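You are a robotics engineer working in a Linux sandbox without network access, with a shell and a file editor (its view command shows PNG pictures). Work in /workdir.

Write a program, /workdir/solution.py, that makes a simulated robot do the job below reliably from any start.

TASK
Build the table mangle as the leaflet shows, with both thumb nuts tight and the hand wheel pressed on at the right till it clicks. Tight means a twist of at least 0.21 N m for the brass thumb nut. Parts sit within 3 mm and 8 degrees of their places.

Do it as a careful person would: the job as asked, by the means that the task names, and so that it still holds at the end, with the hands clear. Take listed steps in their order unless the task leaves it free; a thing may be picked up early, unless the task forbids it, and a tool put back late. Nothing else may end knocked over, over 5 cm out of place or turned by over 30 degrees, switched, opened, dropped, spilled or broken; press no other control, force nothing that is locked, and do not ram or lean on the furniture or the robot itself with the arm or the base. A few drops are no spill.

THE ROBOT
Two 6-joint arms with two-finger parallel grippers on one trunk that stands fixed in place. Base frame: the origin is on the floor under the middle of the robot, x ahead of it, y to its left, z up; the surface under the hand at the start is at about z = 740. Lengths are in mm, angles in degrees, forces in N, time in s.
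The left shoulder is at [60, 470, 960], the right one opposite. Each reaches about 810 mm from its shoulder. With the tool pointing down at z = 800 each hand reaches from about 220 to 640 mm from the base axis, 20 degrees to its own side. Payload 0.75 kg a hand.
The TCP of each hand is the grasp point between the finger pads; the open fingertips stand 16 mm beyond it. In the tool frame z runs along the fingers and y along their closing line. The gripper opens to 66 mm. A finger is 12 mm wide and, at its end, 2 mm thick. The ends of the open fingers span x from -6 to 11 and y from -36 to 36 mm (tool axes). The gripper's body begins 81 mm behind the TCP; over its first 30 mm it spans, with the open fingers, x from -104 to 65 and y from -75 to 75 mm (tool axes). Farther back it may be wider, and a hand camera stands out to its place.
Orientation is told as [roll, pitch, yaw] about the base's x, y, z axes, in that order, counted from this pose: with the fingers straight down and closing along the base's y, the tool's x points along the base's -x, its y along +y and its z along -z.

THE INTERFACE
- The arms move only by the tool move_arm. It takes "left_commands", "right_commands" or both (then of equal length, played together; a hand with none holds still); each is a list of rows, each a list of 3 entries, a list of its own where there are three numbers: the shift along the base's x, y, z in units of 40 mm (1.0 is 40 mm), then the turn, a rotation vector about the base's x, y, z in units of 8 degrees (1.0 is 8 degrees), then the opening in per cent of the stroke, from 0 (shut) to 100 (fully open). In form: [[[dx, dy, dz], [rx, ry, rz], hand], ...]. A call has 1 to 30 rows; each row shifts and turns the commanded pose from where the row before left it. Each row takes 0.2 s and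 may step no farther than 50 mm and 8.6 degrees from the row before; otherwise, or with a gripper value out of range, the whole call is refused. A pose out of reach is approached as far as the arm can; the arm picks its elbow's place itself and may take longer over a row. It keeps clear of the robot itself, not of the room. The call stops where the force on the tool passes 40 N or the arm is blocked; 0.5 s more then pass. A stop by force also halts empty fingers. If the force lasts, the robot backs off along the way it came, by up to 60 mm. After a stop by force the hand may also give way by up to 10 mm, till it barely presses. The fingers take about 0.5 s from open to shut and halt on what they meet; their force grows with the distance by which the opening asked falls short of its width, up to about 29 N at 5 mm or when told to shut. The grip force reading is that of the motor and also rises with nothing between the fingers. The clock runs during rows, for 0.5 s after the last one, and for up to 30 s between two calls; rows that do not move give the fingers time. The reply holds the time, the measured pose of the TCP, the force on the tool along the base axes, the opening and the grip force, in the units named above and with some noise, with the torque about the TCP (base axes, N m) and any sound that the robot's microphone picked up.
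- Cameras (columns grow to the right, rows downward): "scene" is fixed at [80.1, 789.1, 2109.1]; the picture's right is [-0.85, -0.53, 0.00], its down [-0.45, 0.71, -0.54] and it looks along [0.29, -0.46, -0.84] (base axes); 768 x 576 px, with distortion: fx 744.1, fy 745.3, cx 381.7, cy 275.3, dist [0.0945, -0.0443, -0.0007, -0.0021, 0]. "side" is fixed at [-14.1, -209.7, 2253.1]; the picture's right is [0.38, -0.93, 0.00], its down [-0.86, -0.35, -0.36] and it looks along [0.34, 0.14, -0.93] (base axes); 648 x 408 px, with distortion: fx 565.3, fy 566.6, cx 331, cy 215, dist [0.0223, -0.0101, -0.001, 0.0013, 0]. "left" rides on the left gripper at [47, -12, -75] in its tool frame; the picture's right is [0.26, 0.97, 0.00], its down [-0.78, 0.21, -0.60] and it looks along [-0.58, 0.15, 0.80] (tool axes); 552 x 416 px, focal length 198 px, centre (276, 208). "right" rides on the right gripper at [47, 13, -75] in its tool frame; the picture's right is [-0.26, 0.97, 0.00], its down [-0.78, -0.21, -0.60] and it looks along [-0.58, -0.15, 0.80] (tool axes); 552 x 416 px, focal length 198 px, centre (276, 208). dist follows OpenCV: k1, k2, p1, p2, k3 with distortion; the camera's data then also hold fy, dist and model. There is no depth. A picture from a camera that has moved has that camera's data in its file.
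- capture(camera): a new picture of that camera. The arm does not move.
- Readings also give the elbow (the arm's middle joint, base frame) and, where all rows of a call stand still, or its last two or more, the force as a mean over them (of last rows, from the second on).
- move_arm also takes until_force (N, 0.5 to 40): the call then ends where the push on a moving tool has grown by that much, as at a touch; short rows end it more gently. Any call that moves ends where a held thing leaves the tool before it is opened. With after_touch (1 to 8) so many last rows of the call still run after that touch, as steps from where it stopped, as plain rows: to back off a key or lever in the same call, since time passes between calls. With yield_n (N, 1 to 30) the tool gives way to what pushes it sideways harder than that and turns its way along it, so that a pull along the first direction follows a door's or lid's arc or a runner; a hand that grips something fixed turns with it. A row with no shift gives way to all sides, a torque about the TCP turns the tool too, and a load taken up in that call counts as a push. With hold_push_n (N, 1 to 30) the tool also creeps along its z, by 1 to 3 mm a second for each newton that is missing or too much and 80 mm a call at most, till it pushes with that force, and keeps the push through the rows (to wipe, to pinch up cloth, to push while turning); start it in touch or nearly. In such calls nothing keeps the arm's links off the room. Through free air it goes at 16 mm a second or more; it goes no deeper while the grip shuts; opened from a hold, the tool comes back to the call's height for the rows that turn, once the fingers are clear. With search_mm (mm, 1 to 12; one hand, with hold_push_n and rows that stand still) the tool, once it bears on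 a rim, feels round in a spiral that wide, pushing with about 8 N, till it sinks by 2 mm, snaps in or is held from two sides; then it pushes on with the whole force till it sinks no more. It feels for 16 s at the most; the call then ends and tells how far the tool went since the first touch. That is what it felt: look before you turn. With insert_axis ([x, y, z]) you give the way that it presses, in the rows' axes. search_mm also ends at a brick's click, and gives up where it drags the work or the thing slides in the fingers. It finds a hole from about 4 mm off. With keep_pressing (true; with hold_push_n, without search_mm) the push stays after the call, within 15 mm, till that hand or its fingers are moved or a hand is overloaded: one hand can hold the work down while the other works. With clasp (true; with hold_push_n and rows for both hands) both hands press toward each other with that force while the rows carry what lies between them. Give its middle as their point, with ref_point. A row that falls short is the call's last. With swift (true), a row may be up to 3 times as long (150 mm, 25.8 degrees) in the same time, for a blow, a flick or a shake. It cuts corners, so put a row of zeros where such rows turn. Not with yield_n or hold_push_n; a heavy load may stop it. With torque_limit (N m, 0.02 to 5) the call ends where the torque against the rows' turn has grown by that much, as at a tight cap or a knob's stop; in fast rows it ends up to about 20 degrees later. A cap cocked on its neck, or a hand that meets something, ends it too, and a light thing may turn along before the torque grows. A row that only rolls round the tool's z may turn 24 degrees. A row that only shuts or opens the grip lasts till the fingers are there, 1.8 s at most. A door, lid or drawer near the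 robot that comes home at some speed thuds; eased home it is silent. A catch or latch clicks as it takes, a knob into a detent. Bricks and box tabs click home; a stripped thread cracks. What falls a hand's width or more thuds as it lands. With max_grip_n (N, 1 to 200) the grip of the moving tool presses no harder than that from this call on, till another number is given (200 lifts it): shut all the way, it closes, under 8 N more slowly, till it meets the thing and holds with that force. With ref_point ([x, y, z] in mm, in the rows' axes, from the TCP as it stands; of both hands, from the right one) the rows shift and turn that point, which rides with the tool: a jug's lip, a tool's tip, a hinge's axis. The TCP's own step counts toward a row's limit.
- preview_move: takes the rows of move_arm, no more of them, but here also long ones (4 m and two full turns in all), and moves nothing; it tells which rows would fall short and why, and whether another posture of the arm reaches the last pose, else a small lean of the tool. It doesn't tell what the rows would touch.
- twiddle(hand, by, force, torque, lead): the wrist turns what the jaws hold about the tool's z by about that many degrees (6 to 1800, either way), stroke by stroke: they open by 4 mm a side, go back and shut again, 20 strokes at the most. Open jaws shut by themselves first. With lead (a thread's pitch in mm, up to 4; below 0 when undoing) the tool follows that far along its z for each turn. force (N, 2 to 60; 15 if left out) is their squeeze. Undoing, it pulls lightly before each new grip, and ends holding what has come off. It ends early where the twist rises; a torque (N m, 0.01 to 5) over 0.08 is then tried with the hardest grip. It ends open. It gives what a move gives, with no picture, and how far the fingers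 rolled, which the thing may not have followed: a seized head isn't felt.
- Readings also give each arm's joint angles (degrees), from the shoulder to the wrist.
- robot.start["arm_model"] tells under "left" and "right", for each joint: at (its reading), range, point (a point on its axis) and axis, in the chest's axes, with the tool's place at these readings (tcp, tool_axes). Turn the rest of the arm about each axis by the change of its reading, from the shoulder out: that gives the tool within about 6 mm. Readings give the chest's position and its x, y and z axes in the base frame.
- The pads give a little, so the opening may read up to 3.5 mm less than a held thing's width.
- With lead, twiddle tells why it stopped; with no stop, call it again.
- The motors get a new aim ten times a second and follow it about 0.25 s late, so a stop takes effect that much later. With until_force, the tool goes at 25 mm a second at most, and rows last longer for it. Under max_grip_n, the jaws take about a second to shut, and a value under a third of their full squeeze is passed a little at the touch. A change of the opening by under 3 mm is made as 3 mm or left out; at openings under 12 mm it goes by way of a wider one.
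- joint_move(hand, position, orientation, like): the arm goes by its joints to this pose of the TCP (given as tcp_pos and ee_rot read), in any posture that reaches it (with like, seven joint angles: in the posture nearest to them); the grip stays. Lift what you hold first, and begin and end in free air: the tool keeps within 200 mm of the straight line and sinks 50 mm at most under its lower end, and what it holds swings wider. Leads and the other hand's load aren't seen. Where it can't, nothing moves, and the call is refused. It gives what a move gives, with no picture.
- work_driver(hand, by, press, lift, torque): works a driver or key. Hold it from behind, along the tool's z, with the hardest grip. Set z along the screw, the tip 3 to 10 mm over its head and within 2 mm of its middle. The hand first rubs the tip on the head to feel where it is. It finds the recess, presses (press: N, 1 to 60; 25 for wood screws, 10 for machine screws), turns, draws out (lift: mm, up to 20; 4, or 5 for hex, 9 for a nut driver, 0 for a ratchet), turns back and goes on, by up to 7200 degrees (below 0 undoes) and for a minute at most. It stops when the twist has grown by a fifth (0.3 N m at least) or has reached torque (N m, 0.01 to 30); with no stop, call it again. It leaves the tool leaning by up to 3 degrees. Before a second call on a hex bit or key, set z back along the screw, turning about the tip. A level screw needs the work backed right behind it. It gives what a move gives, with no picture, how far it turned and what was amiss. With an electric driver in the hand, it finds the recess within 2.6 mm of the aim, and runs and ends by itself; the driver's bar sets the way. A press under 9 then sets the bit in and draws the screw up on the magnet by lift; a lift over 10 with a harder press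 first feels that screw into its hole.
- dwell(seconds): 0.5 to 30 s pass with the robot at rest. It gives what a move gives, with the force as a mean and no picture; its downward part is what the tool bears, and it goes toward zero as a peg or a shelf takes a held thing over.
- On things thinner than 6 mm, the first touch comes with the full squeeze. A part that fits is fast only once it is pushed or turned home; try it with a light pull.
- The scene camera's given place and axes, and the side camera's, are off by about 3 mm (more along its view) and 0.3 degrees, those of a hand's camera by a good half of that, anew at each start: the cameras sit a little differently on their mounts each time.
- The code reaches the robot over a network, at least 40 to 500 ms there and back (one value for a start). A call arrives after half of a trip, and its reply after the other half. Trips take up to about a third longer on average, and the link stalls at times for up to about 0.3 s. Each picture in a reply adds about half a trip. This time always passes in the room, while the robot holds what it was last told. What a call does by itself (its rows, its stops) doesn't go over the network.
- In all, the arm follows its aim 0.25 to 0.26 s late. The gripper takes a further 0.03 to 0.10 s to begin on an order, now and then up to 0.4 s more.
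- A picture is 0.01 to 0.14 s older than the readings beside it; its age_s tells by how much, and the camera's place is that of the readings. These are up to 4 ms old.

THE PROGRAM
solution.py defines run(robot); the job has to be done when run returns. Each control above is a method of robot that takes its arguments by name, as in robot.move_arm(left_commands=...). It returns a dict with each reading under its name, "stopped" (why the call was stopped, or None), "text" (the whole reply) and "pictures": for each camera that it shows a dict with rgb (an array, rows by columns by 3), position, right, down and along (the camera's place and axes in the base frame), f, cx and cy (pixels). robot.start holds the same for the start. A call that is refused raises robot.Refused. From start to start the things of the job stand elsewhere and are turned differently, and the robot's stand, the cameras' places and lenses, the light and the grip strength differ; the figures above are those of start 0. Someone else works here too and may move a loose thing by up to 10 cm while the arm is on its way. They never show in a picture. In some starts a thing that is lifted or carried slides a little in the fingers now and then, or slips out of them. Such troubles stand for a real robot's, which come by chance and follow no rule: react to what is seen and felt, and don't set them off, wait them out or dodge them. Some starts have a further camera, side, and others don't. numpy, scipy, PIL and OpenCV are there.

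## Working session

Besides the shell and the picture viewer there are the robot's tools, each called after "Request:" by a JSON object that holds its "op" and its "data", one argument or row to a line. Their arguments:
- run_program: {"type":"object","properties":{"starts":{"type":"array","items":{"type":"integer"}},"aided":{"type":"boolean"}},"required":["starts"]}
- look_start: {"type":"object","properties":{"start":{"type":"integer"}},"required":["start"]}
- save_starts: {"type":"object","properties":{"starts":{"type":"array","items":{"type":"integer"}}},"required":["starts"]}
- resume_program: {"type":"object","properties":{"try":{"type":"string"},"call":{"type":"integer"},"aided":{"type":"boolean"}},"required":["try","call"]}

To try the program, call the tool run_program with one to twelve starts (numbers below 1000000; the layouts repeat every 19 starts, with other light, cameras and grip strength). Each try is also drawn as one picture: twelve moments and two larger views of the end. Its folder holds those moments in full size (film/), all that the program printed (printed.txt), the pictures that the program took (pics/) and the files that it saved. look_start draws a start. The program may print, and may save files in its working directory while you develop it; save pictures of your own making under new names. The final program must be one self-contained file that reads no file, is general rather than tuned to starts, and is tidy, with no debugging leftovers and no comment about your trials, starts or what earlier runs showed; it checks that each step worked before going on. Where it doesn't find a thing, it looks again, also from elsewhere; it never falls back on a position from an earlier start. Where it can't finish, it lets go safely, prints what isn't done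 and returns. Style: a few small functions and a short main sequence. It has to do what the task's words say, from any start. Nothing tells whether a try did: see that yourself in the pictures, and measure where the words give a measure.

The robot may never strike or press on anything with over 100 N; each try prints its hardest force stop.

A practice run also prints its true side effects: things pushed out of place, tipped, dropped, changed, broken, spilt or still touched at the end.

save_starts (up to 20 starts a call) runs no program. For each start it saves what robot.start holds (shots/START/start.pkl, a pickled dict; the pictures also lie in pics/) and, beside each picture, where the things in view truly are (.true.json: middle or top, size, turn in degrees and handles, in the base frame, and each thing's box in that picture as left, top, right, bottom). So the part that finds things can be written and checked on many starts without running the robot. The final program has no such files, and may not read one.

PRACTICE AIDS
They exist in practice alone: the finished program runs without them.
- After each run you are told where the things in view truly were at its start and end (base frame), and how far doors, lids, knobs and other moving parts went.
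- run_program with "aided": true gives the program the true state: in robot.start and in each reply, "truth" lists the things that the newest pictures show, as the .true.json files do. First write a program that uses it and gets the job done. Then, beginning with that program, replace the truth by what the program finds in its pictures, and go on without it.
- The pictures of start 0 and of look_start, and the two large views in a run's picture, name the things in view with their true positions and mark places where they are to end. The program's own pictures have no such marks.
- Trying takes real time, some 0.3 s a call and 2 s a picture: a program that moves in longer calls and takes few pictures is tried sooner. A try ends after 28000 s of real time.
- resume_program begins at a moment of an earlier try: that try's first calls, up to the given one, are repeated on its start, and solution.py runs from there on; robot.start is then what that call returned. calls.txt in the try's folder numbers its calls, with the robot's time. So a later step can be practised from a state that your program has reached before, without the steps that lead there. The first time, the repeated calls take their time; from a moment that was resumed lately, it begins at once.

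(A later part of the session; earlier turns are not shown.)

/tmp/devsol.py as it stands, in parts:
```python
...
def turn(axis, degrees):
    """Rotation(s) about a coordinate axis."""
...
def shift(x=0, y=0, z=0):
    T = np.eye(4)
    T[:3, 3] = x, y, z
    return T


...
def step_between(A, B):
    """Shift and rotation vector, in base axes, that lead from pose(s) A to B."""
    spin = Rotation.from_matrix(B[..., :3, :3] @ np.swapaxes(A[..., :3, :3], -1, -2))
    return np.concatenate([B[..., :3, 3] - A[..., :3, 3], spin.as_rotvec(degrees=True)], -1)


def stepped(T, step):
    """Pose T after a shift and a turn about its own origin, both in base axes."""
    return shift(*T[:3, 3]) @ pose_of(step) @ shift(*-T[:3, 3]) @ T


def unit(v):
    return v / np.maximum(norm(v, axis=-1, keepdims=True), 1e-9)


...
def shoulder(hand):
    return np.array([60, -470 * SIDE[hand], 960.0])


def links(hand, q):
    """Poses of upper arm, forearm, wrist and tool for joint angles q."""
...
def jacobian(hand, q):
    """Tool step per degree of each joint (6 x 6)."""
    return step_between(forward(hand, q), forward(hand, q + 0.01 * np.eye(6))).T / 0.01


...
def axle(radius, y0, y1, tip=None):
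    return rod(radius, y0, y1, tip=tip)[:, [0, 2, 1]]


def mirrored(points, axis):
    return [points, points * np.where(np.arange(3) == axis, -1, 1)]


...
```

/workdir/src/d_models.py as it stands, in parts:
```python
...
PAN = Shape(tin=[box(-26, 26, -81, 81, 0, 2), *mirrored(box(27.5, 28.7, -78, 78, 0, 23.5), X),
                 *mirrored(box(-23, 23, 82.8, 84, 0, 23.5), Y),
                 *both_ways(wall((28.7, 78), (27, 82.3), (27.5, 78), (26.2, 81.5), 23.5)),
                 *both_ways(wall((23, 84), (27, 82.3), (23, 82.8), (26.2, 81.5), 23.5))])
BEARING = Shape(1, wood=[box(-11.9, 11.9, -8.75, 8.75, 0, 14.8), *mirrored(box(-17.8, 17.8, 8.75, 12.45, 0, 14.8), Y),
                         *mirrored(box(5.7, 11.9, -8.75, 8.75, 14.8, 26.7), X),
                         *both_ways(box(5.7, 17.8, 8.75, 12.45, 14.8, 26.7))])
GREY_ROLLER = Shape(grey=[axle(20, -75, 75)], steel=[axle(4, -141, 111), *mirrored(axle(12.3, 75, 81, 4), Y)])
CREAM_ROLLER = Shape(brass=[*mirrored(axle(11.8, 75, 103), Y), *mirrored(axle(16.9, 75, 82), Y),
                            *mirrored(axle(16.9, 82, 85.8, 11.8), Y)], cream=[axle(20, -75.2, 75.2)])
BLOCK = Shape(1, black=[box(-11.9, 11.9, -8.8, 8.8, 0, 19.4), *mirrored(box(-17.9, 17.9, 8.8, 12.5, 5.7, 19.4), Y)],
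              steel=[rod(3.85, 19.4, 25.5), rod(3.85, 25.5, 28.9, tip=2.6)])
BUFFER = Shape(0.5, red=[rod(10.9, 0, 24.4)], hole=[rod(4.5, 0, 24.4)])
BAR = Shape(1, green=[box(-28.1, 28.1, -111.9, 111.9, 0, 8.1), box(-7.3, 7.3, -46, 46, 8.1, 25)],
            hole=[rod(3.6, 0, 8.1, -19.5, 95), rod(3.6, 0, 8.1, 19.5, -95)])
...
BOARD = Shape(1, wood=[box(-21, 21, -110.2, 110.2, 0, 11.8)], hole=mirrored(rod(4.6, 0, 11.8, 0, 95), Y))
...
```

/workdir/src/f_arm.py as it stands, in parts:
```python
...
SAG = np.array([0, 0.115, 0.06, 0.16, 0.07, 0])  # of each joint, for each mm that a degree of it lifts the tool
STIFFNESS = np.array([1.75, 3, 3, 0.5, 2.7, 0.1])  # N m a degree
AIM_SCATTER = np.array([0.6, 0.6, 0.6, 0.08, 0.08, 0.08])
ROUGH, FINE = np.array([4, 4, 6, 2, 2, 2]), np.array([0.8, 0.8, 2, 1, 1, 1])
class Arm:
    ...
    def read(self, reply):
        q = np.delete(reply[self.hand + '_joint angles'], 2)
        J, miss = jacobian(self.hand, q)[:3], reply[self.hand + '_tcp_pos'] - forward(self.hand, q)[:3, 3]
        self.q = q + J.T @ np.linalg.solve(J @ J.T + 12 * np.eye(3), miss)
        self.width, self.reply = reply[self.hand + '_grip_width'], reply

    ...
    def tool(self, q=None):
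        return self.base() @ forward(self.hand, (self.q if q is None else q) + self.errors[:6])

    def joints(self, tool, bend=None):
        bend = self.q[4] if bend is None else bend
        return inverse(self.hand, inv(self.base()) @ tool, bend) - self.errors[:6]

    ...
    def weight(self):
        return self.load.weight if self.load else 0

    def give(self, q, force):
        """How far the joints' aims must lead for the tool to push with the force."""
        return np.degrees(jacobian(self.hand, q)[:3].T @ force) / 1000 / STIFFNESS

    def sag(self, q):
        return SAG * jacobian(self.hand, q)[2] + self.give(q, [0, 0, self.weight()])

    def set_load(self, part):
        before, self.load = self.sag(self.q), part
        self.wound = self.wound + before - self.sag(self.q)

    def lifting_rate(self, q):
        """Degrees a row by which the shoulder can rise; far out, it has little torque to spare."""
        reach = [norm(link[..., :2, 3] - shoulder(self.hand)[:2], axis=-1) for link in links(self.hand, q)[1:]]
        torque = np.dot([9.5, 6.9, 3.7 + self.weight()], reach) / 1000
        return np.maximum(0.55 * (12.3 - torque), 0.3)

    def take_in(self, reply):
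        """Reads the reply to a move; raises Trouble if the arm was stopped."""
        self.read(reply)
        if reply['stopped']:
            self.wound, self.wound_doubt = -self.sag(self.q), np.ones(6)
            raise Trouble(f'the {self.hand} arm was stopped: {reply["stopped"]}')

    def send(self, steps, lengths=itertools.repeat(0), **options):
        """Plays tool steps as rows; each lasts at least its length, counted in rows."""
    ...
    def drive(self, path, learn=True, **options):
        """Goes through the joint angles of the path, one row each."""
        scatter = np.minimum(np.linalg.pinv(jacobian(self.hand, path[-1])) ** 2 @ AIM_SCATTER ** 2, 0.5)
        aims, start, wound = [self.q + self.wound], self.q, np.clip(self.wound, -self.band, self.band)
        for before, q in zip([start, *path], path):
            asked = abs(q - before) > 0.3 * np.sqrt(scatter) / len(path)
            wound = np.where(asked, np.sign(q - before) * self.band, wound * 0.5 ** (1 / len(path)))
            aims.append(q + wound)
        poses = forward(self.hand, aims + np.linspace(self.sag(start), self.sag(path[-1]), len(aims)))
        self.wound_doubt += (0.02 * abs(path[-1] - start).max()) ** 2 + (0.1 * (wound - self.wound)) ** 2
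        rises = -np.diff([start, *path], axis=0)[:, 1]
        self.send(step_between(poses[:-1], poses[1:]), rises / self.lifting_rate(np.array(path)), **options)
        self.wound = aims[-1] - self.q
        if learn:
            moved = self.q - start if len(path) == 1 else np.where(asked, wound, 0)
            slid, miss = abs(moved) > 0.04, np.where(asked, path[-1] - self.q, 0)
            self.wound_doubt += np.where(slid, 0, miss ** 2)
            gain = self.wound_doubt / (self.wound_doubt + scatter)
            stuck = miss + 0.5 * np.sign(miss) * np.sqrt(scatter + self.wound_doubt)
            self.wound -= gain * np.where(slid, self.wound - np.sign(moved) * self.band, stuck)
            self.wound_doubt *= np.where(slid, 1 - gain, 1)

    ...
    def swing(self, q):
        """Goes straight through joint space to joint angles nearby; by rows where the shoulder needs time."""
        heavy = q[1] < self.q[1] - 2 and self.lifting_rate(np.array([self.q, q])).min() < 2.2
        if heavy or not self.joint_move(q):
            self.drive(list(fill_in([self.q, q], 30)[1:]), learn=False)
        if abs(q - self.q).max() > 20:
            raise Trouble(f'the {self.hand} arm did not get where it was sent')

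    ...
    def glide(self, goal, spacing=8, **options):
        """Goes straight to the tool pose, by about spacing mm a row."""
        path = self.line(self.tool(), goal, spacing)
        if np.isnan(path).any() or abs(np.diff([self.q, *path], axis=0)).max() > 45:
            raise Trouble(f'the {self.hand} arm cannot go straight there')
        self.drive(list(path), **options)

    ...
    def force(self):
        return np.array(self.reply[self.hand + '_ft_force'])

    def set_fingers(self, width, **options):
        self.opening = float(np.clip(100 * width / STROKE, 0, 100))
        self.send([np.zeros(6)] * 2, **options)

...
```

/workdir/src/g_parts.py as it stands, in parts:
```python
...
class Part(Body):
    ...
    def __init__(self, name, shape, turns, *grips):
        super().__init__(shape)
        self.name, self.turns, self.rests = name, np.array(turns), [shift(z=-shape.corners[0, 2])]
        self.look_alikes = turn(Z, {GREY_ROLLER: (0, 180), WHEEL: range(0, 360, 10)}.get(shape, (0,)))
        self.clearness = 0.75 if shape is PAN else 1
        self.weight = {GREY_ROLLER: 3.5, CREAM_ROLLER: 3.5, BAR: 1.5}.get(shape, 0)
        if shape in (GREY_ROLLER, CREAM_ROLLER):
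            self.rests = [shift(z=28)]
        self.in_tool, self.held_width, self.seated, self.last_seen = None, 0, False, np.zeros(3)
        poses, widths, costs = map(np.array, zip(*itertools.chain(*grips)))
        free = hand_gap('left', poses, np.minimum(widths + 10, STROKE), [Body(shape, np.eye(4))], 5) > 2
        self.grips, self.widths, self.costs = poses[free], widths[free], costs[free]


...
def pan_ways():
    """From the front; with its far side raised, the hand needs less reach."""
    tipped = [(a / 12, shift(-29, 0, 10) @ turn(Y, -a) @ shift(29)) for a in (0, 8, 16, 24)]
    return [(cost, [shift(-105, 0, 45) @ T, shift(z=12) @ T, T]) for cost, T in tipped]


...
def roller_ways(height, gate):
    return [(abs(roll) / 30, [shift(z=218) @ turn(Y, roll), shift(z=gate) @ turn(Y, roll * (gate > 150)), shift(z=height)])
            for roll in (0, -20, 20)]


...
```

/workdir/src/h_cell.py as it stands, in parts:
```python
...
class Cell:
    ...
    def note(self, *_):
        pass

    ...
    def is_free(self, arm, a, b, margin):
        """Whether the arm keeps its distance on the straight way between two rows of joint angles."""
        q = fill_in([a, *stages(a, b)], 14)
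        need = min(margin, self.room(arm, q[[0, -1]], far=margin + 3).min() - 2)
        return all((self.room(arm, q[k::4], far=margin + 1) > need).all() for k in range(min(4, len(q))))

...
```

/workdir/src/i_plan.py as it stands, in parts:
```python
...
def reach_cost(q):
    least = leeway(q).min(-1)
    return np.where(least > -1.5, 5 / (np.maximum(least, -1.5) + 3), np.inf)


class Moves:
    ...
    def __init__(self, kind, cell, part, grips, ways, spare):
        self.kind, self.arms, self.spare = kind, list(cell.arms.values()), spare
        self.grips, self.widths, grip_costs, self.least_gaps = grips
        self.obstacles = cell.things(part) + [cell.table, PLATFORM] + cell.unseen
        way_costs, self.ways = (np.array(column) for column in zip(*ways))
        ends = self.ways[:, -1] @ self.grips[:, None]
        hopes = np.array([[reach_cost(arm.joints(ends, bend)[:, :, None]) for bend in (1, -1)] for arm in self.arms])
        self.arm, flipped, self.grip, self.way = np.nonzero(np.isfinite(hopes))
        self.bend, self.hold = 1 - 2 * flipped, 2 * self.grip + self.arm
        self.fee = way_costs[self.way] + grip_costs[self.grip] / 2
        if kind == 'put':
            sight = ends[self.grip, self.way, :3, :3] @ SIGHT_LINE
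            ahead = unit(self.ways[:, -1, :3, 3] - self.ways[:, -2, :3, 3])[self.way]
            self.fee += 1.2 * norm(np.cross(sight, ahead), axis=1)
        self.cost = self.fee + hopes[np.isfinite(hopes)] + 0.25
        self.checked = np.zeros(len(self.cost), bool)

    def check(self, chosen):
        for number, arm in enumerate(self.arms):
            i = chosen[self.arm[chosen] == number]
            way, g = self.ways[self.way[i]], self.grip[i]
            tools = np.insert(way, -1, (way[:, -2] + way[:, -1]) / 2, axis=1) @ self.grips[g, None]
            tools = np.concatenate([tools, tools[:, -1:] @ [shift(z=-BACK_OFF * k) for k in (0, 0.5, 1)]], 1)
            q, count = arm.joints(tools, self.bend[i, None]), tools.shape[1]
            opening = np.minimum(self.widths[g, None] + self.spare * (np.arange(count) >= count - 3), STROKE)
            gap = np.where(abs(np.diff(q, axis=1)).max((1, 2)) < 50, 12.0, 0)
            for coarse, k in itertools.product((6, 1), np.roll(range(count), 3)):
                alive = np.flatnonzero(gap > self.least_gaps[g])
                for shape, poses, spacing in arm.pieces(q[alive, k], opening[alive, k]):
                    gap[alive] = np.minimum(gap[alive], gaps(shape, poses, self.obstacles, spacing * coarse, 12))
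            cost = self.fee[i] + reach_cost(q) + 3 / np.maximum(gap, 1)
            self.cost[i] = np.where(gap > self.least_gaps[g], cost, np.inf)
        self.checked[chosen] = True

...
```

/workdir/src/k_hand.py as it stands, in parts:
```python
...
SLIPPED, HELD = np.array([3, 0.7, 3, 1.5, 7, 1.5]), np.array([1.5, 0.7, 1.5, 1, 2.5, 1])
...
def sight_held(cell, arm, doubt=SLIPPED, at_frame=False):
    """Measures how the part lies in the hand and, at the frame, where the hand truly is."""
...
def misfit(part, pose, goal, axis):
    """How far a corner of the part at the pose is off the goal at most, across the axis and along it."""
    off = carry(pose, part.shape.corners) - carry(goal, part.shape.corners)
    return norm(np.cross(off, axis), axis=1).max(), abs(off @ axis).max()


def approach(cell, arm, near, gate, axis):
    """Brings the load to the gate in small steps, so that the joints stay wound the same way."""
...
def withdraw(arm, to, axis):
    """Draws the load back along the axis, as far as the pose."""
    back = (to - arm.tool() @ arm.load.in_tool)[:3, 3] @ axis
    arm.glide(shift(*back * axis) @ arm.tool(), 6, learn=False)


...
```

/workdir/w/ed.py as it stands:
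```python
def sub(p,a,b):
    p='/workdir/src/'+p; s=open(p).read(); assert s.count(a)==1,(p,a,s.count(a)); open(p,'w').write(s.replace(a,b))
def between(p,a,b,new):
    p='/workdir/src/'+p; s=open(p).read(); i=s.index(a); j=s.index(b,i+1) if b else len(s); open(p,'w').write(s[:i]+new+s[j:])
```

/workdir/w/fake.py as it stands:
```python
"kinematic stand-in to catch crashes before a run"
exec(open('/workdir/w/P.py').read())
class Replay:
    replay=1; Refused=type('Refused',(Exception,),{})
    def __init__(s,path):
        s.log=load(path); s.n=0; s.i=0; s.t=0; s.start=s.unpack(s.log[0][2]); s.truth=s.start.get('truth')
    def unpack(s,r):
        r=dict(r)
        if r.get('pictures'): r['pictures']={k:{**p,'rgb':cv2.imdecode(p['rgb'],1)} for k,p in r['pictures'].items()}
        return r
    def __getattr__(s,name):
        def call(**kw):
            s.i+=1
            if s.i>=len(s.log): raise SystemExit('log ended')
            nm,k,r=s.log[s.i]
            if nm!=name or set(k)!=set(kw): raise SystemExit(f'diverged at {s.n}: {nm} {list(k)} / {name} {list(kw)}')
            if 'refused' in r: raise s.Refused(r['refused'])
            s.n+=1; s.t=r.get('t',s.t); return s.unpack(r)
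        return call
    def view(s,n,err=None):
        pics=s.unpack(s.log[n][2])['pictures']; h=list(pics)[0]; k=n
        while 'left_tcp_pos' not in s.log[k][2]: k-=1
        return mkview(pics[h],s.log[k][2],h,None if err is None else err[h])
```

```bash
cd /workdir; cat src/j_find.py src/k_hand.py src/m_job.py; cat w/hooks.py w/job.py w/go.sh w/out.sh w/build.py w/ed.py w/S.py
```

```text
# ---------------------------------------------------------------- finding the parts

ROUGHLY_LYING, LYING = np.array([5, 5, 1.5, 0.4, 0.4, 8]), np.array([2.5, 2.5, 1.5, 0.4, 0.4, 4])


def fit_lying(part, pose, views, others, doubt):
    """Fits a part that lies on the table, also turned in the ways that look much alike."""
    pivot = shift(*pose[:3, 3])
    fit = best_fit(Body(part.shape, pose), views, others, doubt, pivot)
    if len(part.look_alikes) > 1:
        bodies = [Body(part.shape, fit.pose @ T) for T in part.look_alikes]
        body = max(bodies, key=lambda body: sum(evidence(body, view, others) for view in views))
        fit = Fit(body, views, others, ROUGHLY_LYING, shift(*body.pose[:3, 3]), (3, 3, 2, 2))
    return fit


def search(cell, part, views):
    """Looks for the part all over the table in the views, and takes the best fit for its pose if it is good."""
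    def area(step):
        x, y = np.meshgrid(np.arange(-270, 260, step), np.arange(-620, 560, step))
        return carry(cell.table.pose, np.dstack([x, y, 0 * x]))

    part.pose, fits = None, []
    others = cell.things() + [Body(LEAFLET_ZONE, cell.frame.pose)]
    found = [(colour, pose, view) for view in views for rest in part.rests
             for colour, pose in spot(view, part.shape, rest, area, others)]
    found.sort(key=lambda item: -item[0])
    for colour, pose, view in found[:5]:
        if colour > found[0][0] - 0.25 and all(norm(pose[:3, 3] - fit.pose[:3, 3]) > 6 for _, fit in fits):
            near = [v for v in views if v is view or v.shows(carry(pose, part.shape.skin(10)), others).mean() > 0.6]
            for yaw in (0, 90) if part.shape in (BEARING, BLOCK) else (0,):
                turned = stepped(pose, np.array([0, 0, 0, 0, 0, yaw]))
                fits.append((colour, fit_lying(part, turned, near, cell.things(), ROUGHLY_LYING)))
    fits = [(colour, fit) for colour, fit in fits if gaps(part.shape, fit.pose[None], cell.things())[0] > -3]
    if fits:
        colour, best = max(fits, key=lambda item: item[1].score + 0.3 * item[0])
        cell.note('search', part, colour, best, fits)
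        if best.score + 0.3 * colour > 0.65 * part.clearness:
            part.pose = best.pose
    return part.pose is not None


def overviews(cell, places):
    views = []
    for y in places:
        arm = cell.arms['left' if y > 50 else 'right']
        cell.park(cell.other(arm))
        views.append(cell.overview(arm, y))
    return views


def rest_under(cell, roller):
    """The pose of the rest, which holds both rollers side by side."""
    axis, middle = roller.pose[:3, 1], roller.pose[:3, 3]
    pose = shift(*middle[:2], cell.table.pose[2, 3]) @ turn(Z, np.degrees(np.arctan2(-axis[0], axis[1])))
    return pose @ shift(-42.2 * np.sign(pose[0, 0]))


def find_parts(cell):
    """Takes stock of the table; looks again from elsewhere for what is missing."""
    views = []
    for places in ((-250, -50, 150, 400), (480, 280, 0, -170), (-320, -100, 100, 340)):
        views += overviews(cell, places)
        for part in cell.parts:
            if part.pose is None and search(cell, part, views) and part.shape is GREY_ROLLER:
                cell.rest.pose = rest_under(cell, part)
        if all(part.pose is not None for part in cell.parts):
            break
    cell.unseen = [Body(LEAFLET_ZONE, cell.frame.pose)]


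def find_again(cell, part):
    """Looks for a part that has gone, first around where it was last seen."""
    part.pose, views = None, []
    for offset in (0, -90, 90, -200, 200, -400, 400):
        views += overviews(cell, [int(np.clip(part.last_seen[1] + offset, -330, 480))])
        if len(views) > 1 and search(cell, part, views):
            return
    raise Trouble(f'the {part.name} was not found')
# ---------------------------------------------------------------- taking and placing

SLIPPED, HELD = np.array([3, 0.7, 3, 1.5, 7, 1.5]), np.array([1.5, 0.7, 1.5, 1, 2.5, 1])
OFFERED = np.array([2.5, 2.5, 2.5, 1.2, 1.2, 1.2])


def sight_loose(cell, arm, part, first):
    """Corrects the pose of a part that is about to be taken; returns how it has moved."""
    view, giver, before = cell.look(arm), cell.holder(part), part.pose
    screens, pivot = cell.screens(arm, part), shift(*part.middle())
    if not first:
        fit = Fit(part, [view], screens, (OFFERED if giver else LYING) / 2, pivot)
    elif giver:
        fit = best_fit(part, [view], screens, OFFERED, pivot)
    else:
        fit = fit_lying(part, part.pose, [view], screens, ROUGHLY_LYING)
    cell.note('loose', part, view, fit)
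    if fit.score < 0.42 * part.clearness:
        if not giver:
            part.last_seen = part.middle()
            search(cell, part, [view])
        raise Trouble(f'the {part.name} was not where it had been')
    part.pose = fit.pose
    if giver:
        part.in_tool = inv(giver.tool()) @ part.pose
    return part.pose @ inv(before)


def sight_held(cell, arm, doubt=SLIPPED, at_frame=False):
    """Measures how the part lies in the hand and, at the frame, where the hand truly is."""
    part, view = arm.load, cell.look(arm)
    screens = cell.screens(arm, part)
    fit = (best_fit if doubt is SLIPPED else Fit)(part, [view], screens, doubt, arm.tool() @ shift(PAD, 0, 6))
    cell.note('held', part, view, fit)
    if fit.score > 0.35 * part.clearness:
        part.in_tool = inv(arm.tool()) @ fit.pose
    if at_frame:
        before = view.pose
        cell.note('frame', cell.frame, view, cell.register(view))
        arm.drift = view.pose @ inv(before) @ arm.drift
    return view


def grasp(cell, part, move):
    """Goes to the part, looks at it again and shuts the fingers on it."""
    arm, goal, part.pose = move.arm, move.way[-1] @ move.grip, move.way[-1]
    arm.set_fingers(move.width + WIDE)
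    cell.travel(arm, arm.joints(goal @ shift(z=-BACK_OFF), move.bend))
    seen = sight_loose(cell, arm, part, True) @ goal
    if norm(step_between(goal, seen)) > 9:
        raise Trouble(f'the {part.name} lies otherwise than was thought')
    cell.note('settle', arm.settle(seen @ shift(z=-BACK_OFF), ROUGH))
    arm.glide(seen @ shift(z=-4))
    cell.note('glide', step_between(arm.tool(), seen @ shift(z=-4)))
    seen = sight_loose(cell, arm, part, False) @ seen
    cell.note('settle', arm.settle(seen, np.array([1.5, 1.5, 2, 1.5, 1.5, 1.5])))
    arm.set_fingers(0)
    cell.note('width', arm.width, move.width, arm.reply[arm.hand + '_grip_force'], step_between(arm.tool(), seen))
    if not -4 < arm.width - move.width < 3:
        arm.set_fingers(move.width + WIDE)
        arm.glide(arm.tool() @ shift(z=-BACK_OFF))
        raise Trouble(f'the fingers missed the {part.name}')
    part.in_tool, part.held_width = inv(arm.tool()) @ part.pose, move.width
    arm.set_load(part)
    part.in_tool[1, 3] -= (part.in_tool @ move.grip)[1, 3]


def let_go(cell, arm, spare):
    """Opens the fingers and draws the hand back along them."""
    cell.things()
    part = arm.load
    arm.set_load(None)
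    arm.drive([arm.q], learn=False)
    arm.set_fingers(part.held_width + spare)
    arm.glide(arm.tool() @ shift(z=-BACK_OFF))


def take(cell, part, move):
    cell.park(cell.other(move.arm))
    grasp(cell, part, move)
    move.arm.glide(shift(z=30) @ move.arm.tool())
    sight_held(cell, move.arm)


def hand_over(cell, part, move):
    giver, taker = move.arm, move.taker.arm
    cell.park(taker)
    cell.travel(giver, giver.joints(move.way[-1] @ move.grip, move.bend))
    giver.settle(move.way[-1] @ move.grip, ROUGH)
    sight_held(cell, giver)
    width = part.held_width
    grasp(cell, part, move.taker._replace(way=[giver.tool() @ part.in_tool]))
    giver.set_load(None)
    giver.set_fingers(width + WIDE)
    giver.glide(giver.tool() @ shift(z=-BACK_OFF))
    cell.park(giver)
    sight_held(cell, taker)


def lay(cell, part, move):
    arm = move.arm
    cell.travel(arm, arm.joints(move.way[0] @ move.grip, move.bend))
    sight_held(cell, arm)
    goal = move.way[-1] @ inv(part.in_tool)
    arm.glide(shift(z=6) @ goal)
    arm.glide(shift(z=-4) @ goal, 4)
    cell.note('lay', step_between(goal, arm.tool()))
    let_go(cell, arm, WIDE)
    part.pose = move.way[-1]


def fetch(cell, part, ways):
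    """Gets the part into a hand that can put it in; returns that move."""
    for _ in range(6):
        if part.pose is None:
            find_again(cell, part)
        move = route(cell, part, ways)[0]
        cell.note('move', move)
        if move.kind == 'put':
            return move
        {'take': take, 'pass': hand_over, 'lay': lay}[move.kind](cell, part, move)
    raise Trouble(f'no good grip on the {part.name}')


def misfit(part, pose, goal, axis):
    """How far a corner of the part at the pose is off the goal at most, across the axis and along it."""
    off = carry(pose, part.shape.corners) - carry(goal, part.shape.corners)
    return norm(np.cross(off, axis), axis=1).max(), abs(off @ axis).max()


def approach(cell, arm, near, gate, axis):
    """Brings the load to the gate in small steps, so that the joints stay wound the same way."""
    part = arm.load
    for tolerance in (0.8, 1.1, 1.5, 2):
        arm.glide(near @ inv(part.in_tool))
        for share in (0.4, 0.7, 1):
            arm.drive([arm.joints(stepped(near, share * step_between(near, gate)) @ inv(part.in_tool))])
        cell.note('approach', step_between(gate, arm.tool() @ part.in_tool))
        if misfit(part, arm.tool() @ part.in_tool, gate, axis)[0] < tolerance:
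            return


def slide_in(cell, arm, end, axis):
    """Steps the load on toward the end, along the line that its guides allow; returns the distance that is left."""
    part, free, stalls = arm.load, arm.force(), 0
    here = track = arm.tool() @ part.in_tool
    start = left = (end - here)[:3, 3] @ axis
    while left > 0.7 and stalls < (1 if left < 2.5 else 2):
        length = min(3 if min(start - left, left - 4) < 9 else 8, left + 1)
        spin = step_between(track, end)[3:] * min(1, length / left)
        ahead = (length + (here - track)[:3, 3] @ axis) * axis
        arm.drive([arm.joints(stepped(track, np.r_[ahead, spin]) @ inv(part.in_tool))], learn=False)
        here = arm.tool() @ part.in_tool
        before, left = left, (end - here)[:3, 3] @ axis
        stalls = (stalls + 1 + ((free - arm.force()) @ axis > 12)) * (before - left < length / 3)
        if before - left > length * 0.6:
            track = here
        cell.note('slide', round(left, 1), step_between(end, here), arm.force() - free)
    return left


def withdraw(arm, to, axis):
    """Draws the load back along the axis, as far as the pose."""
    back = (to - arm.tool() @ arm.load.in_tool)[:3, 3] @ axis
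    arm.glide(shift(*back * axis) @ arm.tool(), 6, learn=False)


def insert(cell, part, move):
    """Brings the part along its way; where it catches at the gate, it tries a little to the sides."""
    arm, (hover, gate, end) = move.arm, move.way
    axis = unit(end[:3, 3] - gate[:3, 3])
    near = stepped(gate, 11 * step_between(gate, hover) / norm(hover[:3, 3] - gate[:3, 3]))
    cell.travel(arm, arm.joints(hover @ move.grip, move.bend))
    sight_held(cell, arm, at_frame=True)
    arm.settle(hover @ inv(part.in_tool), ROUGH, point=part.in_tool)
    across = unit(np.cross(axis, arm.tool()[:3, :3] @ SIGHT_LINE + [0.01, 0.02, 0]))
    for depth, side in ((0, 0), (0, 0), (-2, 0), (2, 0), (0, 2), (0, -2), (-4, 0), (4, 0)):
        aside = shift(*depth * np.cross(axis, across) + side * across)
        arm.glide(near @ inv(part.in_tool))
        sight_held(cell, arm, HELD, at_frame=True)
        approach(cell, arm, aside @ near, aside @ gate, axis)
        if slide_in(cell, arm, end, axis) < 3:
            sight_held(cell, arm, at_frame=True)
            cell.note('misfit', np.array(misfit(part, arm.tool() @ part.in_tool, end, axis)))
            if max(misfit(part, arm.tool() @ part.in_tool, end, axis)) < 6:
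                return
        withdraw(arm, near, axis)
    arm.glide(hover @ inv(part.in_tool))
    raise Trouble(f'the {part.name} does not go in')


def check_seat(cell, arm, part, seat):
    """Whether the part is seen to sit at the seat."""
    pose = min((seat @ T for T in part.turns), key=lambda T: norm(step_between(part.pose, T)[3:]))
    released, part.pose = part.pose, pose
    view = cell.look(arm)
    cell.note('frame', cell.frame, view, cell.register(view))
    fit = Fit(part, [view], cell.screens(arm, part), np.array([2, 2, 2, 3, 3, 3]), shift(*part.middle()), (5, 3, 2, 2))
    cell.note('seat', part, view, fit)
    return fit.score > 0.3 and norm(fit.step[:3]) < 3


def mount(cell, part, ways, seat):
    ways, seat = [(cost, cell.frame.pose @ np.array(way)) for cost, way in ways], cell.frame.pose @ seat
    for _ in range(4):
        try:
            move = fetch(cell, part, ways)
            insert(cell, part, move)
            let_go(cell, move.arm, NARROW)
            part.seated = check_seat(cell, move.arm, part, seat)
            return
        except Trouble as trouble:
            print(trouble)
    raise Trouble(f'the {part.name} is not in its place')
# ---------------------------------------------------------------- the job


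def pick_part(cell, name, side=0):
    """The loose part of that name; of two, the one that lies more to that side."""
    loose = [part for part in cell.parts if part.name == name and not part.seated]
    return max(loose, key=lambda part: -np.inf if part.pose is None else side * part.pose[1, 3])


def steps():
    yield 'drip pan', 0, lambda cell: (pan_ways(), shift(z=10))
    for s in (-1, 1):
        yield 'bearing', s, lambda cell, s=s: (slide_ways(s, 49.5, (0, 25, 50)), shift(0, 95 * s, 49.5))
    yield 'grey roller', 0, lambda cell: (roller_ways(68, 84), shift(z=68))
    yield 'cream roller', 0, lambda cell: (roller_ways(108, 182), shift(z=108))
    for s in (-1, 1):
        yield 'pressure block', s, lambda cell, s=s: (slide_ways(s, 120, (0, 20)), shift(0, 95 * s, 120))
    for s in (-1, 1):
        yield 'buffer', s, lambda cell, s=s: (buffer_ways(shift(0, 95 * s, 120)), shift(0, 95 * s, 139.5))
    yield 'top bar', 0, lambda cell: (bar_ways(), shift(z=166.3))
    for s in (-1, 1):
        yield 'thumb nut', s, lambda cell, s=s: (nut_ways(s), shift(-19.5 * s, 95 * s, 174.4))
    yield 'feed board', 0, lambda cell: (board_ways(), shift(-52, 0, 66.6))
    yield 'hand wheel', 0, lambda cell: (wheel_ways(shift(z=68)), shift(0, -116, 68) @ turn(X, 90))
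# ---- DEV HOOKS
import pickle,time,traceback,sys,os
np.set_printoptions(precision=1,suppress=True,linewidth=200)
_src=open('/workdir/w/P.py').read(); exec(_src[_src.index('def draw('):])
class Rec:
    def __init__(s,robot):
        s._r=robot; s.start=robot.start; s.Refused=robot.Refused; s.log=[('start',{},s.pack(robot.start))]; s.n=0; s.t=0; s.truth=robot.start.get('truth')
    def pack(s,r):
        r=dict(r)
        if r.get('pictures'): r['pictures']={k:{**p,'rgb':cv2.imencode('.png',p['rgb'],[cv2.IMWRITE_PNG_COMPRESSION,1])[1]} for k,p in r['pictures'].items() if k in SIDE}
        return r
    def __getattr__(s,name):
        def call(**kw):
            try: r=getattr(s._r,name)(**kw)
            except s.Refused as e: s.log.append((name,kw,{'refused':str(e)})); say('REFUSED',name,e,np.array(kw.get('like',0))); raise
            s.n+=1; s.t=r.get('t',s.t); s.log.append((name,kw,s.pack(r)))
            if r.get('truth'): s.truth=r['truth']
            return r
        return call
def recorded(body):
    def run(robot):
        R=robot if type(robot).__name__=='Replay' else Rec(robot); globals()['ROBOT']=R; t=time.process_time()
        try: body(R)
        except Exception: traceback.print_exc(file=sys.stdout)
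        print('cpu',round(time.process_time()-t),'calls',R.n)
        if R is not robot: pickle.dump(R.log,open('log.pkl','wb')); print('\n'*3000)
    return run
def say(*a): print(f'[{ROBOT.n} {ROBOT.t:.0f}s]',*a,flush=True)
def desc(o):
    T=o.way[-1]@o.grip; q=o.arm.joints(np.array(o.way)@o.grip,o.bend)
    return f"{o.kind}:{o.arm.hand[0]} c{o.cost:.1f} w{o.width:.0f} t{np.degrees(np.arccos(-T[2,2])):.0f} az{np.degrees(np.arctan2(T[1,2],T[0,2])):.0f}{'v^'[int(T[2,0]>0)]} L{leeway(q).min():.0f} z{o.way[-1][2,3]-740:.0f}"+(' >'+desc(o.taker) if o.taker else '')
SHEET=[]
def note(cell,kind,*a):
    if kind=='search': say('search',a[0].name,round(a[1],2),round(a[2].score,2),xyz(a[2].pose))
    elif kind=='move': say(desc(a[0]))
    elif len(a)==3 and isinstance(a[2],Fit):
        body,view,fit=a; say(kind,getattr(body,'name',''),view.hand,f'{fit.score:.2f} {fit.met}',fit.step,'sd',np.sqrt(np.diag(inv(fit.weight))))
        b=body if kind=='frame' else fit.body
        try: SHEET.append(draw(view,[b],cell.things(body),size=330,pad=25,text=f'{ROBOT.n} {kind} {fit.score:.2f}'))
        except Exception as e: pass
    else: say(kind,*a)
Cell.note=note
def flush_sheet(name):
    if SHEET: tile(SHEET[:25],f'sheet_{name}.jpg',5); del SHEET[:25]
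    if SHEET: flush_sheet(name+'b')
def snapshot(cell,k):
    names={id(p):i for i,p in enumerate(cell.parts)}
    arms={h:{**{n:v for n,v in a.__dict__.items() if n not in('robot','load','reply')},'load':names.get(id(a.load))} for h,a in cell.arms.items()}
    parts=[{n:v for n,v in p.__dict__.items() if n in('pose','in_tool','held_width','seated','last_seen')} for p in cell.parts]
    pickle.dump(dict(arms=arms,parts=parts,frame=cell.frame.pose,rest=cell.rest.pose,k=k,n=ROBOT.n,start=START),open(f'snap_{k}.pkl','wb')); say('== SNAP',k)
def restore(path,robot=None):
    import types
    S=pickle.load(open(path,'rb')); c=Cell(types.SimpleNamespace(start=S['start'])); c.robot=robot; c.parts=make_parts(); globals()['START']=S['start']
    for p,d in zip(c.parts,S['parts']): p.__dict__.update(d)
    for h,a in c.arms.items():
        a.__dict__.update(S['arms'][h]); a.robot=robot; a.load=None if a.load is None else c.parts[a.load]
    c.frame.pose=c.table.pose=S['frame']; c.rest.pose=S['rest']; c.unseen=[Body(LEAFLET_ZONE,c.frame.pose)]
    if robot: robot.n=S['n']
    return c,S['k']
def begin(robot,resume=None):
    if resume: return restore(resume,robot)
    globals()['START']={**{k:v for k,v in robot.start.items() if k!='pictures'},'pictures':{h:{**robot.start['pictures'][h],'rgb':None} for h in SIDE}}
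    c=Cell(robot); c.parts=make_parts(); c.find_frame(); say('frame',xyz(c.frame.pose),len(c.sightings),[a.errors for a in c.arms.values()],[a.band*10 for a in c.arms.values()]); del SHEET[:]
    find_parts(c); return c,0
def job(robot):
    c,k0=begin(robot,RESUME); FIX(c)
    for k,(name,side,fn) in enumerate(steps()):
        if k<k0 or k in SKIP: continue
        snapshot(c,k)
        if k>LAST: break
        say('=====',name,side)
        try:
            part=pick_part(c,name,side); mount(c,part,*fn(c)); say('seated',part.seated); part.seated=True
        finally: flush_sheet(str(k))
RESUME=None; LAST=99; SKIP=[]; FIX=lambda c:None
run=recorded(job)

#!/bin/bash
# usage: go.sh 'python config lines'
cd /workdir; (cat w/job.py; echo "$1") > w/cur.py; python w/build.py w/cur.py
#!/bin/bash
# usage: out.sh [run] [exclude regex]
cd /workdir; r=${1:-$(ls runs | tail -1)}; r=$(ls -d runs/$r* | head -1); grep -v '^$' $r/printed.txt | grep -Ev "${2:-search|\] frame  |\] settle|\] glide}" | sed -e 's/ sd \[.*//' -e 's/^\[\([0-9]*\) [0-9]*s\]/\1/' -e 's/  */ /g' | cut -c1-${3:-150}
import glob,sys
mode=sys.argv[1] if len(sys.argv)>1 else 'dev'
text='\n\n'.join(open(f).read().rstrip('\n')+'\n' for f in sorted(glob.glob('/workdir/src/[a-z]_*.py')))
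if mode!='final':
    text+='\n\n'+open('/workdir/w/hooks.py').read()
    if mode!='dev': text+='\n\n'+open(mode).read()
open('/workdir/solution.py','w').write(text); compile(text,'solution.py','exec'); print(len(text.splitlines()),'lines')
def sub(p,a,b):
    p='/workdir/src/'+p; s=open(p).read(); assert s.count(a)==1,(p,a,s.count(a)); open(p,'w').write(s.replace(a,b))
def between(p,a,b,new):
    p='/workdir/src/'+p; s=open(p).read(); i=s.index(a); j=s.index(b,i+1) if b else len(s); open(p,'w').write(s[:i]+new+s[j:])
"load dev build offline; usage: exec, then c,k=restore(path)"
import sys,os,types
os.system('cd /workdir && python w/build.py dev >/dev/null && cp solution.py /tmp/devsol.py')
exec(compile(open('/tmp/devsol.py').read(),'/tmp/devsol.py','exec'))
ROBOT=types.SimpleNamespace(n=0,t=0)
def step_of(c,k):
    name,side,fn=list(steps())[k]; ways,seat=fn(c); return pick_part(c,name,side),[(cost,c.frame.pose@np.array(w)) for cost,w in ways],c.frame.pose@seat
```

```bash
cd /workdir; cat w/pl.py; cat w/rp.py
```

```text
exec(open('/workdir/w/P.py').read())
L=load('/workdir/w/layouts.pkl'); t=time.time(); PARTS=make_parts(); print('make',time.time()-t,[(p.name,len(p.grips)) for p in PARTS[:10]])
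def setup(s):
    st=load(f'/workdir/shots/{s}/start.pkl'); c=Cell(types.SimpleNamespace(start=st))
    c.frame.pose=c.table.pose=shift(*{5:(640,100),15:(640,100),1:(590,150)}.get(s,(590,100)),740)
    for a in c.arms.values(): a.q=PARKED.copy()
    c.parts=PARTS
    for p in PARTS: p.pose=None; p.seated=False
    for t in L[s]:
        b=true_body(t); p=[p for p in PARTS if p.shape is b.shape and p.pose is None][0]; p.pose=b.pose
        if b.shape is CREAM_ROLLER: c.rest.pose=b.pose@shift(42.2,0,-28)
    c.unseen=[Body(LEAFLET_ZONE,c.frame.pose)]; return c
def steps(c):
    F=c.frame.pose; I=np.eye(4)
    S=[('drip pan',pan_ways(),shift(z=10))]+[('bearing',slide_ways(s,49,(0,25,50)),shift(0,95*s,49)) for s in(-1,1)]+[('grey roller',roller_ways(68,84),shift(z=68)),('cream roller',roller_ways(108,182),shift(z=108))]
    S+=[('pressure block',slide_ways(s,120,(0,20)),shift(0,95*s,120)) for s in(-1,1)]+[('buffer',buffer_ways(shift(0,95*s,120)),shift(0,95*s,139)) for s in(-1,1)]
    S+=[('top bar',bar_ways(),shift(z=166))]+[('thumb nut',nut_ways(s),shift(-19.5*s,95*s,174)) for s in(-1,1)]+[('feed board',board_ways(),shift(-52,0,66)),('hand wheel',wheel_ways(shift(z=68)),shift(0,-116,68)@turn(X,90))]
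    return [(n,[(k,F@np.array(w)) for k,w in ways],F@seat) for n,ways,seat in S]
def desc(o,seat=None):
    T=o.way[-1]@o.grip; q=o.arm.joints(o.way@o.grip,o.bend)
    return f"{o.kind}:{o.arm.hand[0]} c{o.cost:.1f} w{o.width:.0f} t{np.degrees(np.arccos(-T[2,2])):.0f} az{np.degrees(np.arctan2(T[1,2],T[0,2])):.0f}{'v^'[int(T[2,0]>0)]} L{leeway(q).min():.0f}"+(f' s{o.way[-1][2,3]-seat[2,3]:.0f}' if o.kind=='put' and seat is not None else '')+(' >'+desc(o.taker) if o.taker else '')
if __name__=='__main__':
  only=os.environ.get('ONLY')
  for s in map(int,sys.argv[1:]):
    c=setup(s); print('== layout',s)
    for name,ways,seat in steps(c):
        t=time.time(); ps=[p for p in c.parts if p.name==name and not p.seated]; p=min(ps,key=lambda p:p.pose[1,3])
        if not only or name.split()[-1] in only.split(','):
            try: txt=' | '.join(desc(m,seat) for m in route(c,p,ways))
            except Trouble as e: txt='--------'
            print(f'{name:15s}{time.time()-t:4.1f}s',txt,flush=True)
        p.pose=seat; p.seated=True
"replay a run with its own solution.py; usage: rp.py run [patchfile]"
import sys,os,pickle,cv2,types
run_dir='/workdir/runs/'+sys.argv[1]; os.makedirs('/tmp/rp',exist_ok=True); os.chdir('/tmp/rp')
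exec(compile(open(run_dir+'/solution.py').read(),'solution.py','exec'))
_f=open('/workdir/w/fake.py').read(); load=lambda p:pickle.load(open(p,'rb')); exec(_f[_f.index('class Replay'):])
if len(sys.argv)>2: exec(open('/workdir/'+sys.argv[2]).read())
run(Replay(run_dir+'/log.pkl'))
```

```bash
cd /workdir; cat > /tmp/e1.py <<'EOF'
exec(open('/workdir/w/ed.py').read())
# load model
between('f_arm.py','    def give(self, q, force):','    def take_in(', '''    def give(self, q, force):
        """How far the joints' aims must lead for the tool to push with the force."""
        return np.degrees(jacobian(self.hand, q)[:3].T @ force) / 1000 / STIFFNESS

    def sag(self, q):
        return SAG * jacobian(self.hand, q)[2] * (1 + self.weight() / 12)

    def set_load(self, part):
        before, self.load = self.sag(self.q), part
        self.wound = self.wound + before - self.sag(self.q)

    def strain(self, q, weight=None):
        """The torque that the shoulder needs to rise."""
        reach = [norm(link[..., :2, 3] - shoulder(self.hand)[:2], axis=-1) for link in links(self.hand, q)[1:]]
        return np.tensordot([9.5, 6.9, 3.7 + (self.weight() if weight is None else weight)], reach, 1) / 1000

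''')
sub('f_arm.py',"""        aims, start, wound = [self.q + self.wound], self.q, np.clip(self.wound, -self.band, self.band)
""","""        band = self.band * (1 + self.weight() / 12)
        aims, start, wound = [self.q + self.wound], self.q, np.clip(self.wound, -band, band)
""")
sub('f_arm.py',"np.sign(q - before) * self.band, wound","np.sign(q - before) * band, wound")
sub('f_arm.py',"self.wound - np.sign(moved) * self.band, stuck","self.wound - np.sign(moved) * band, stuck")
sub('f_arm.py',"""        rises = -np.diff([start, *path], axis=0)[:, 1]
        self.send(step_between(poses[:-1], poses[1:]), rises / self.lifting_rate(np.array(path)), **options)
""","""        rises, rate = -np.diff([start, *path], axis=0)[:, 1], 2.2 * (MOST_STRAIN + 0.3 - self.strain(np.array(path)))
        self.send(step_between(poses[:-1], poses[1:]), rises / np.maximum(rate, 0.3), **options)
""")
sub('f_arm.py',"self.lifting_rate(np.array([self.q, q])).min() < 2.2","self.strain(np.array([self.q, q])).max() > 9.8")
sub('f_arm.py',"AIM_SCATTER =","MOST_STRAIN = 11.2  # N m; near this torque the shoulder rises slowly, beyond it not at all\nAIM_SCATTER =")
# is_free: no rise under too much strain
sub('h_cell.py',"""        need = min(margin,""","""        if b[1] < a[1] - 1 and arm.strain(q).max() > max(MOST_STRAIN, arm.strain(a) + 0.03):
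            return False
        need = min(margin,""")
# planner
sub('i_plan.py',"self.kind, self.arms, self.spare = kind, list(cell.arms.values()), spare","self.kind, self.arms, self.spare, self.weight = kind, list(cell.arms.values()), spare, part.weight")
sub('i_plan.py',"""            cost = self.fee[i] + reach_cost(q) + 3 / np.maximum(gap, 1)
            self.cost[i] = np.where(gap > self.least_gaps[g], cost, np.inf)
""","""            strain = arm.strain(q, self.weight).max(1)
            cost = self.fee[i] + reach_cost(q) + 3 / np.maximum(gap, 1) + 2 * np.maximum(strain - MOST_STRAIN + 1, 0)
            self.cost[i] = np.where((gap > self.least_gaps[g]) & ((strain < MOST_STRAIN) | (self.kind == 'put')), cost, np.inf)
""")
# parts
sub('g_parts.py',"self.weight = {GREY_ROLLER: 3.5, CREAM_ROLLER: 3.5, BAR: 1.5}.get(shape, 0)","""self.weight = {GREY_ROLLER: 3.5, CREAM_ROLLER: 4, BAR: 1.5}.get(shape, 0)
        self.play = {BEARING: 2.5, BLOCK: 2.5, GREY_ROLLER: 3, CREAM_ROLLER: 3, PAN: 3, BUFFER: 1.5, BOARD: 1.5}.get(shape, 1.2)
        self.squeeze = 10 if shape is BUFFER else 200""")
sub('g_parts.py',"shift(-29, 0, 10) @ turn(Y, -a)","shift(-29, 0, 12) @ turn(Y, -a)")
sub('d_models.py',"steel=[axle(4, -141, 111), *mirrored(axle(12.3, 75, 81, 4), Y)])","steel=[axle(4.6, -141, 111), *mirrored(axle(12.3, 75, 81, 4.6), Y)])")
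sub('k_hand.py',"    arm.set_fingers(0)\n","    arm.set_fingers(0, max_grip_n=part.squeeze)\n")
between('k_hand.py','def approach(','def withdraw(','''def approach(cell, arm, near, gate, axis):
    """Brings the load to the gate in small steps, so that the joints stay wound the same way."""
    part = arm.load
    for tolerance in np.array([0.6, 0.8, 1, 1.3]) * part.play:
        arm.glide(near @ inv(part.in_tool))
        for share in (0.4, 0.7, 1):
            arm.drive([arm.joints(stepped(near, share * step_between(near, gate)) @ inv(part.in_tool))])
        cell.note('approach', step_between(gate, arm.tool() @ part.in_tool))
        if misfit(part, arm.tool() @ part.in_tool, gate, axis)[0] < tolerance or arm.strain(arm.q) > MOST_STRAIN:
            return


def slide_in(cell, arm, gate, end):
    """Steps the load on toward the end till it is there or held up; returns the distance that is left."""
    part, free, back = arm.load, arm.force(), step_between(end, gate)
    length, axis = norm(back[:3]), -unit(back[:3])
    aim = left = (end - arm.tool() @ part.in_tool)[:3, 3] @ axis
    while left > 0.7 and left - aim < 22:
        guided = 8 < left < length - 9
        if (free - arm.force()) @ axis > (15 if guided else 8) and left - aim > 3:
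            break
        aim = min(aim, left + 2) - (min(8, left - 6) if guided else 2.5)
        arm.drive([arm.joints(stepped(end, back * aim / length) @ inv(part.in_tool))], learn=False)
        left = (end - arm.tool() @ part.in_tool)[:3, 3] @ axis
        cell.note('slide', round(left, 1), round(aim, 1), step_between(end, arm.tool() @ part.in_tool), arm.force() - free)
    return left


''')
sub('k_hand.py',"""        approach(cell, arm, aside @ near, aside @ gate, axis)
        if slide_in(cell, arm, end, axis) < 3:""","""        approach(cell, arm, aside @ near, aside @ gate, axis)
        if slide_in(cell, arm, aside @ gate, aside @ end) < 3.5:""")
sub('k_hand.py',"sight_held(cell, arm, HELD, at_frame=True)","sight_held(cell, arm, doubt, at_frame=True)")
sub('k_hand.py',"""    for depth, side in ((0, 0)""","""    doubt = HELD
    for depth, side in ((0, 0)""")
sub('k_hand.py',"""        withdraw(arm, near, axis)
""","""        withdraw(arm, near, axis)
        doubt = SLIPPED
""")
s=open('/workdir/src/m_job.py').read()
s=s.replace('shift(z=10)','shift(z=12)').replace('roller_ways(68, 84), shift(z=68)','roller_ways(70, 86), shift(z=70)').replace('108','110').replace('120','122').replace('139.5','141.5').replace('68','70')
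open('/workdir/src/m_job.py','w').write(s)
EOF
python /tmp/e1.py; cat src/m_job.py | tail -16
w/go.sh "RESUME='/workdir/runs/026_start20/snap_7.pkl'; LAST=9
def FIX(c):
    for p in c.parts:
        if p.seated and p.name!='bearing': p.pose=shift(z=2)@p.pose
"
```

```text
def steps():
    yield 'drip pan', 0, lambda cell: (pan_ways(), shift(z=12))
    for s in (-1, 1):
        yield 'bearing', s, lambda cell, s=s: (slide_ways(s, 49.5, (0, 25, 50)), shift(0, 95 * s, 49.5))
    yield 'grey roller', 0, lambda cell: (roller_ways(70, 86), shift(z=70))
    yield 'cream roller', 0, lambda cell: (roller_ways(110, 182), shift(z=110))
    for s in (-1, 1):
        yield 'pressure block', s, lambda cell, s=s: (slide_ways(s, 122, (0, 20)), shift(0, 95 * s, 122))
    for s in (-1, 1):
        yield 'buffer', s, lambda cell, s=s: (buffer_ways(shift(0, 95 * s, 122)), shift(0, 95 * s, 141.5))
    yield 'top bar', 0, lambda cell: (bar_ways(), shift(z=166.3))
    for s in (-1, 1):
        yield 'thumb nut', s, lambda cell, s=s: (nut_ways(s), shift(-19.5 * s, 95 * s, 174.4))
    yield 'feed board', 0, lambda cell: (board_ways(), shift(-52, 0, 66.6))
    yield 'hand wheel', 0, lambda cell: (wheel_ways(shift(z=70)), shift(0, -116, 70) @ turn(X, 90))
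1691 lines
```

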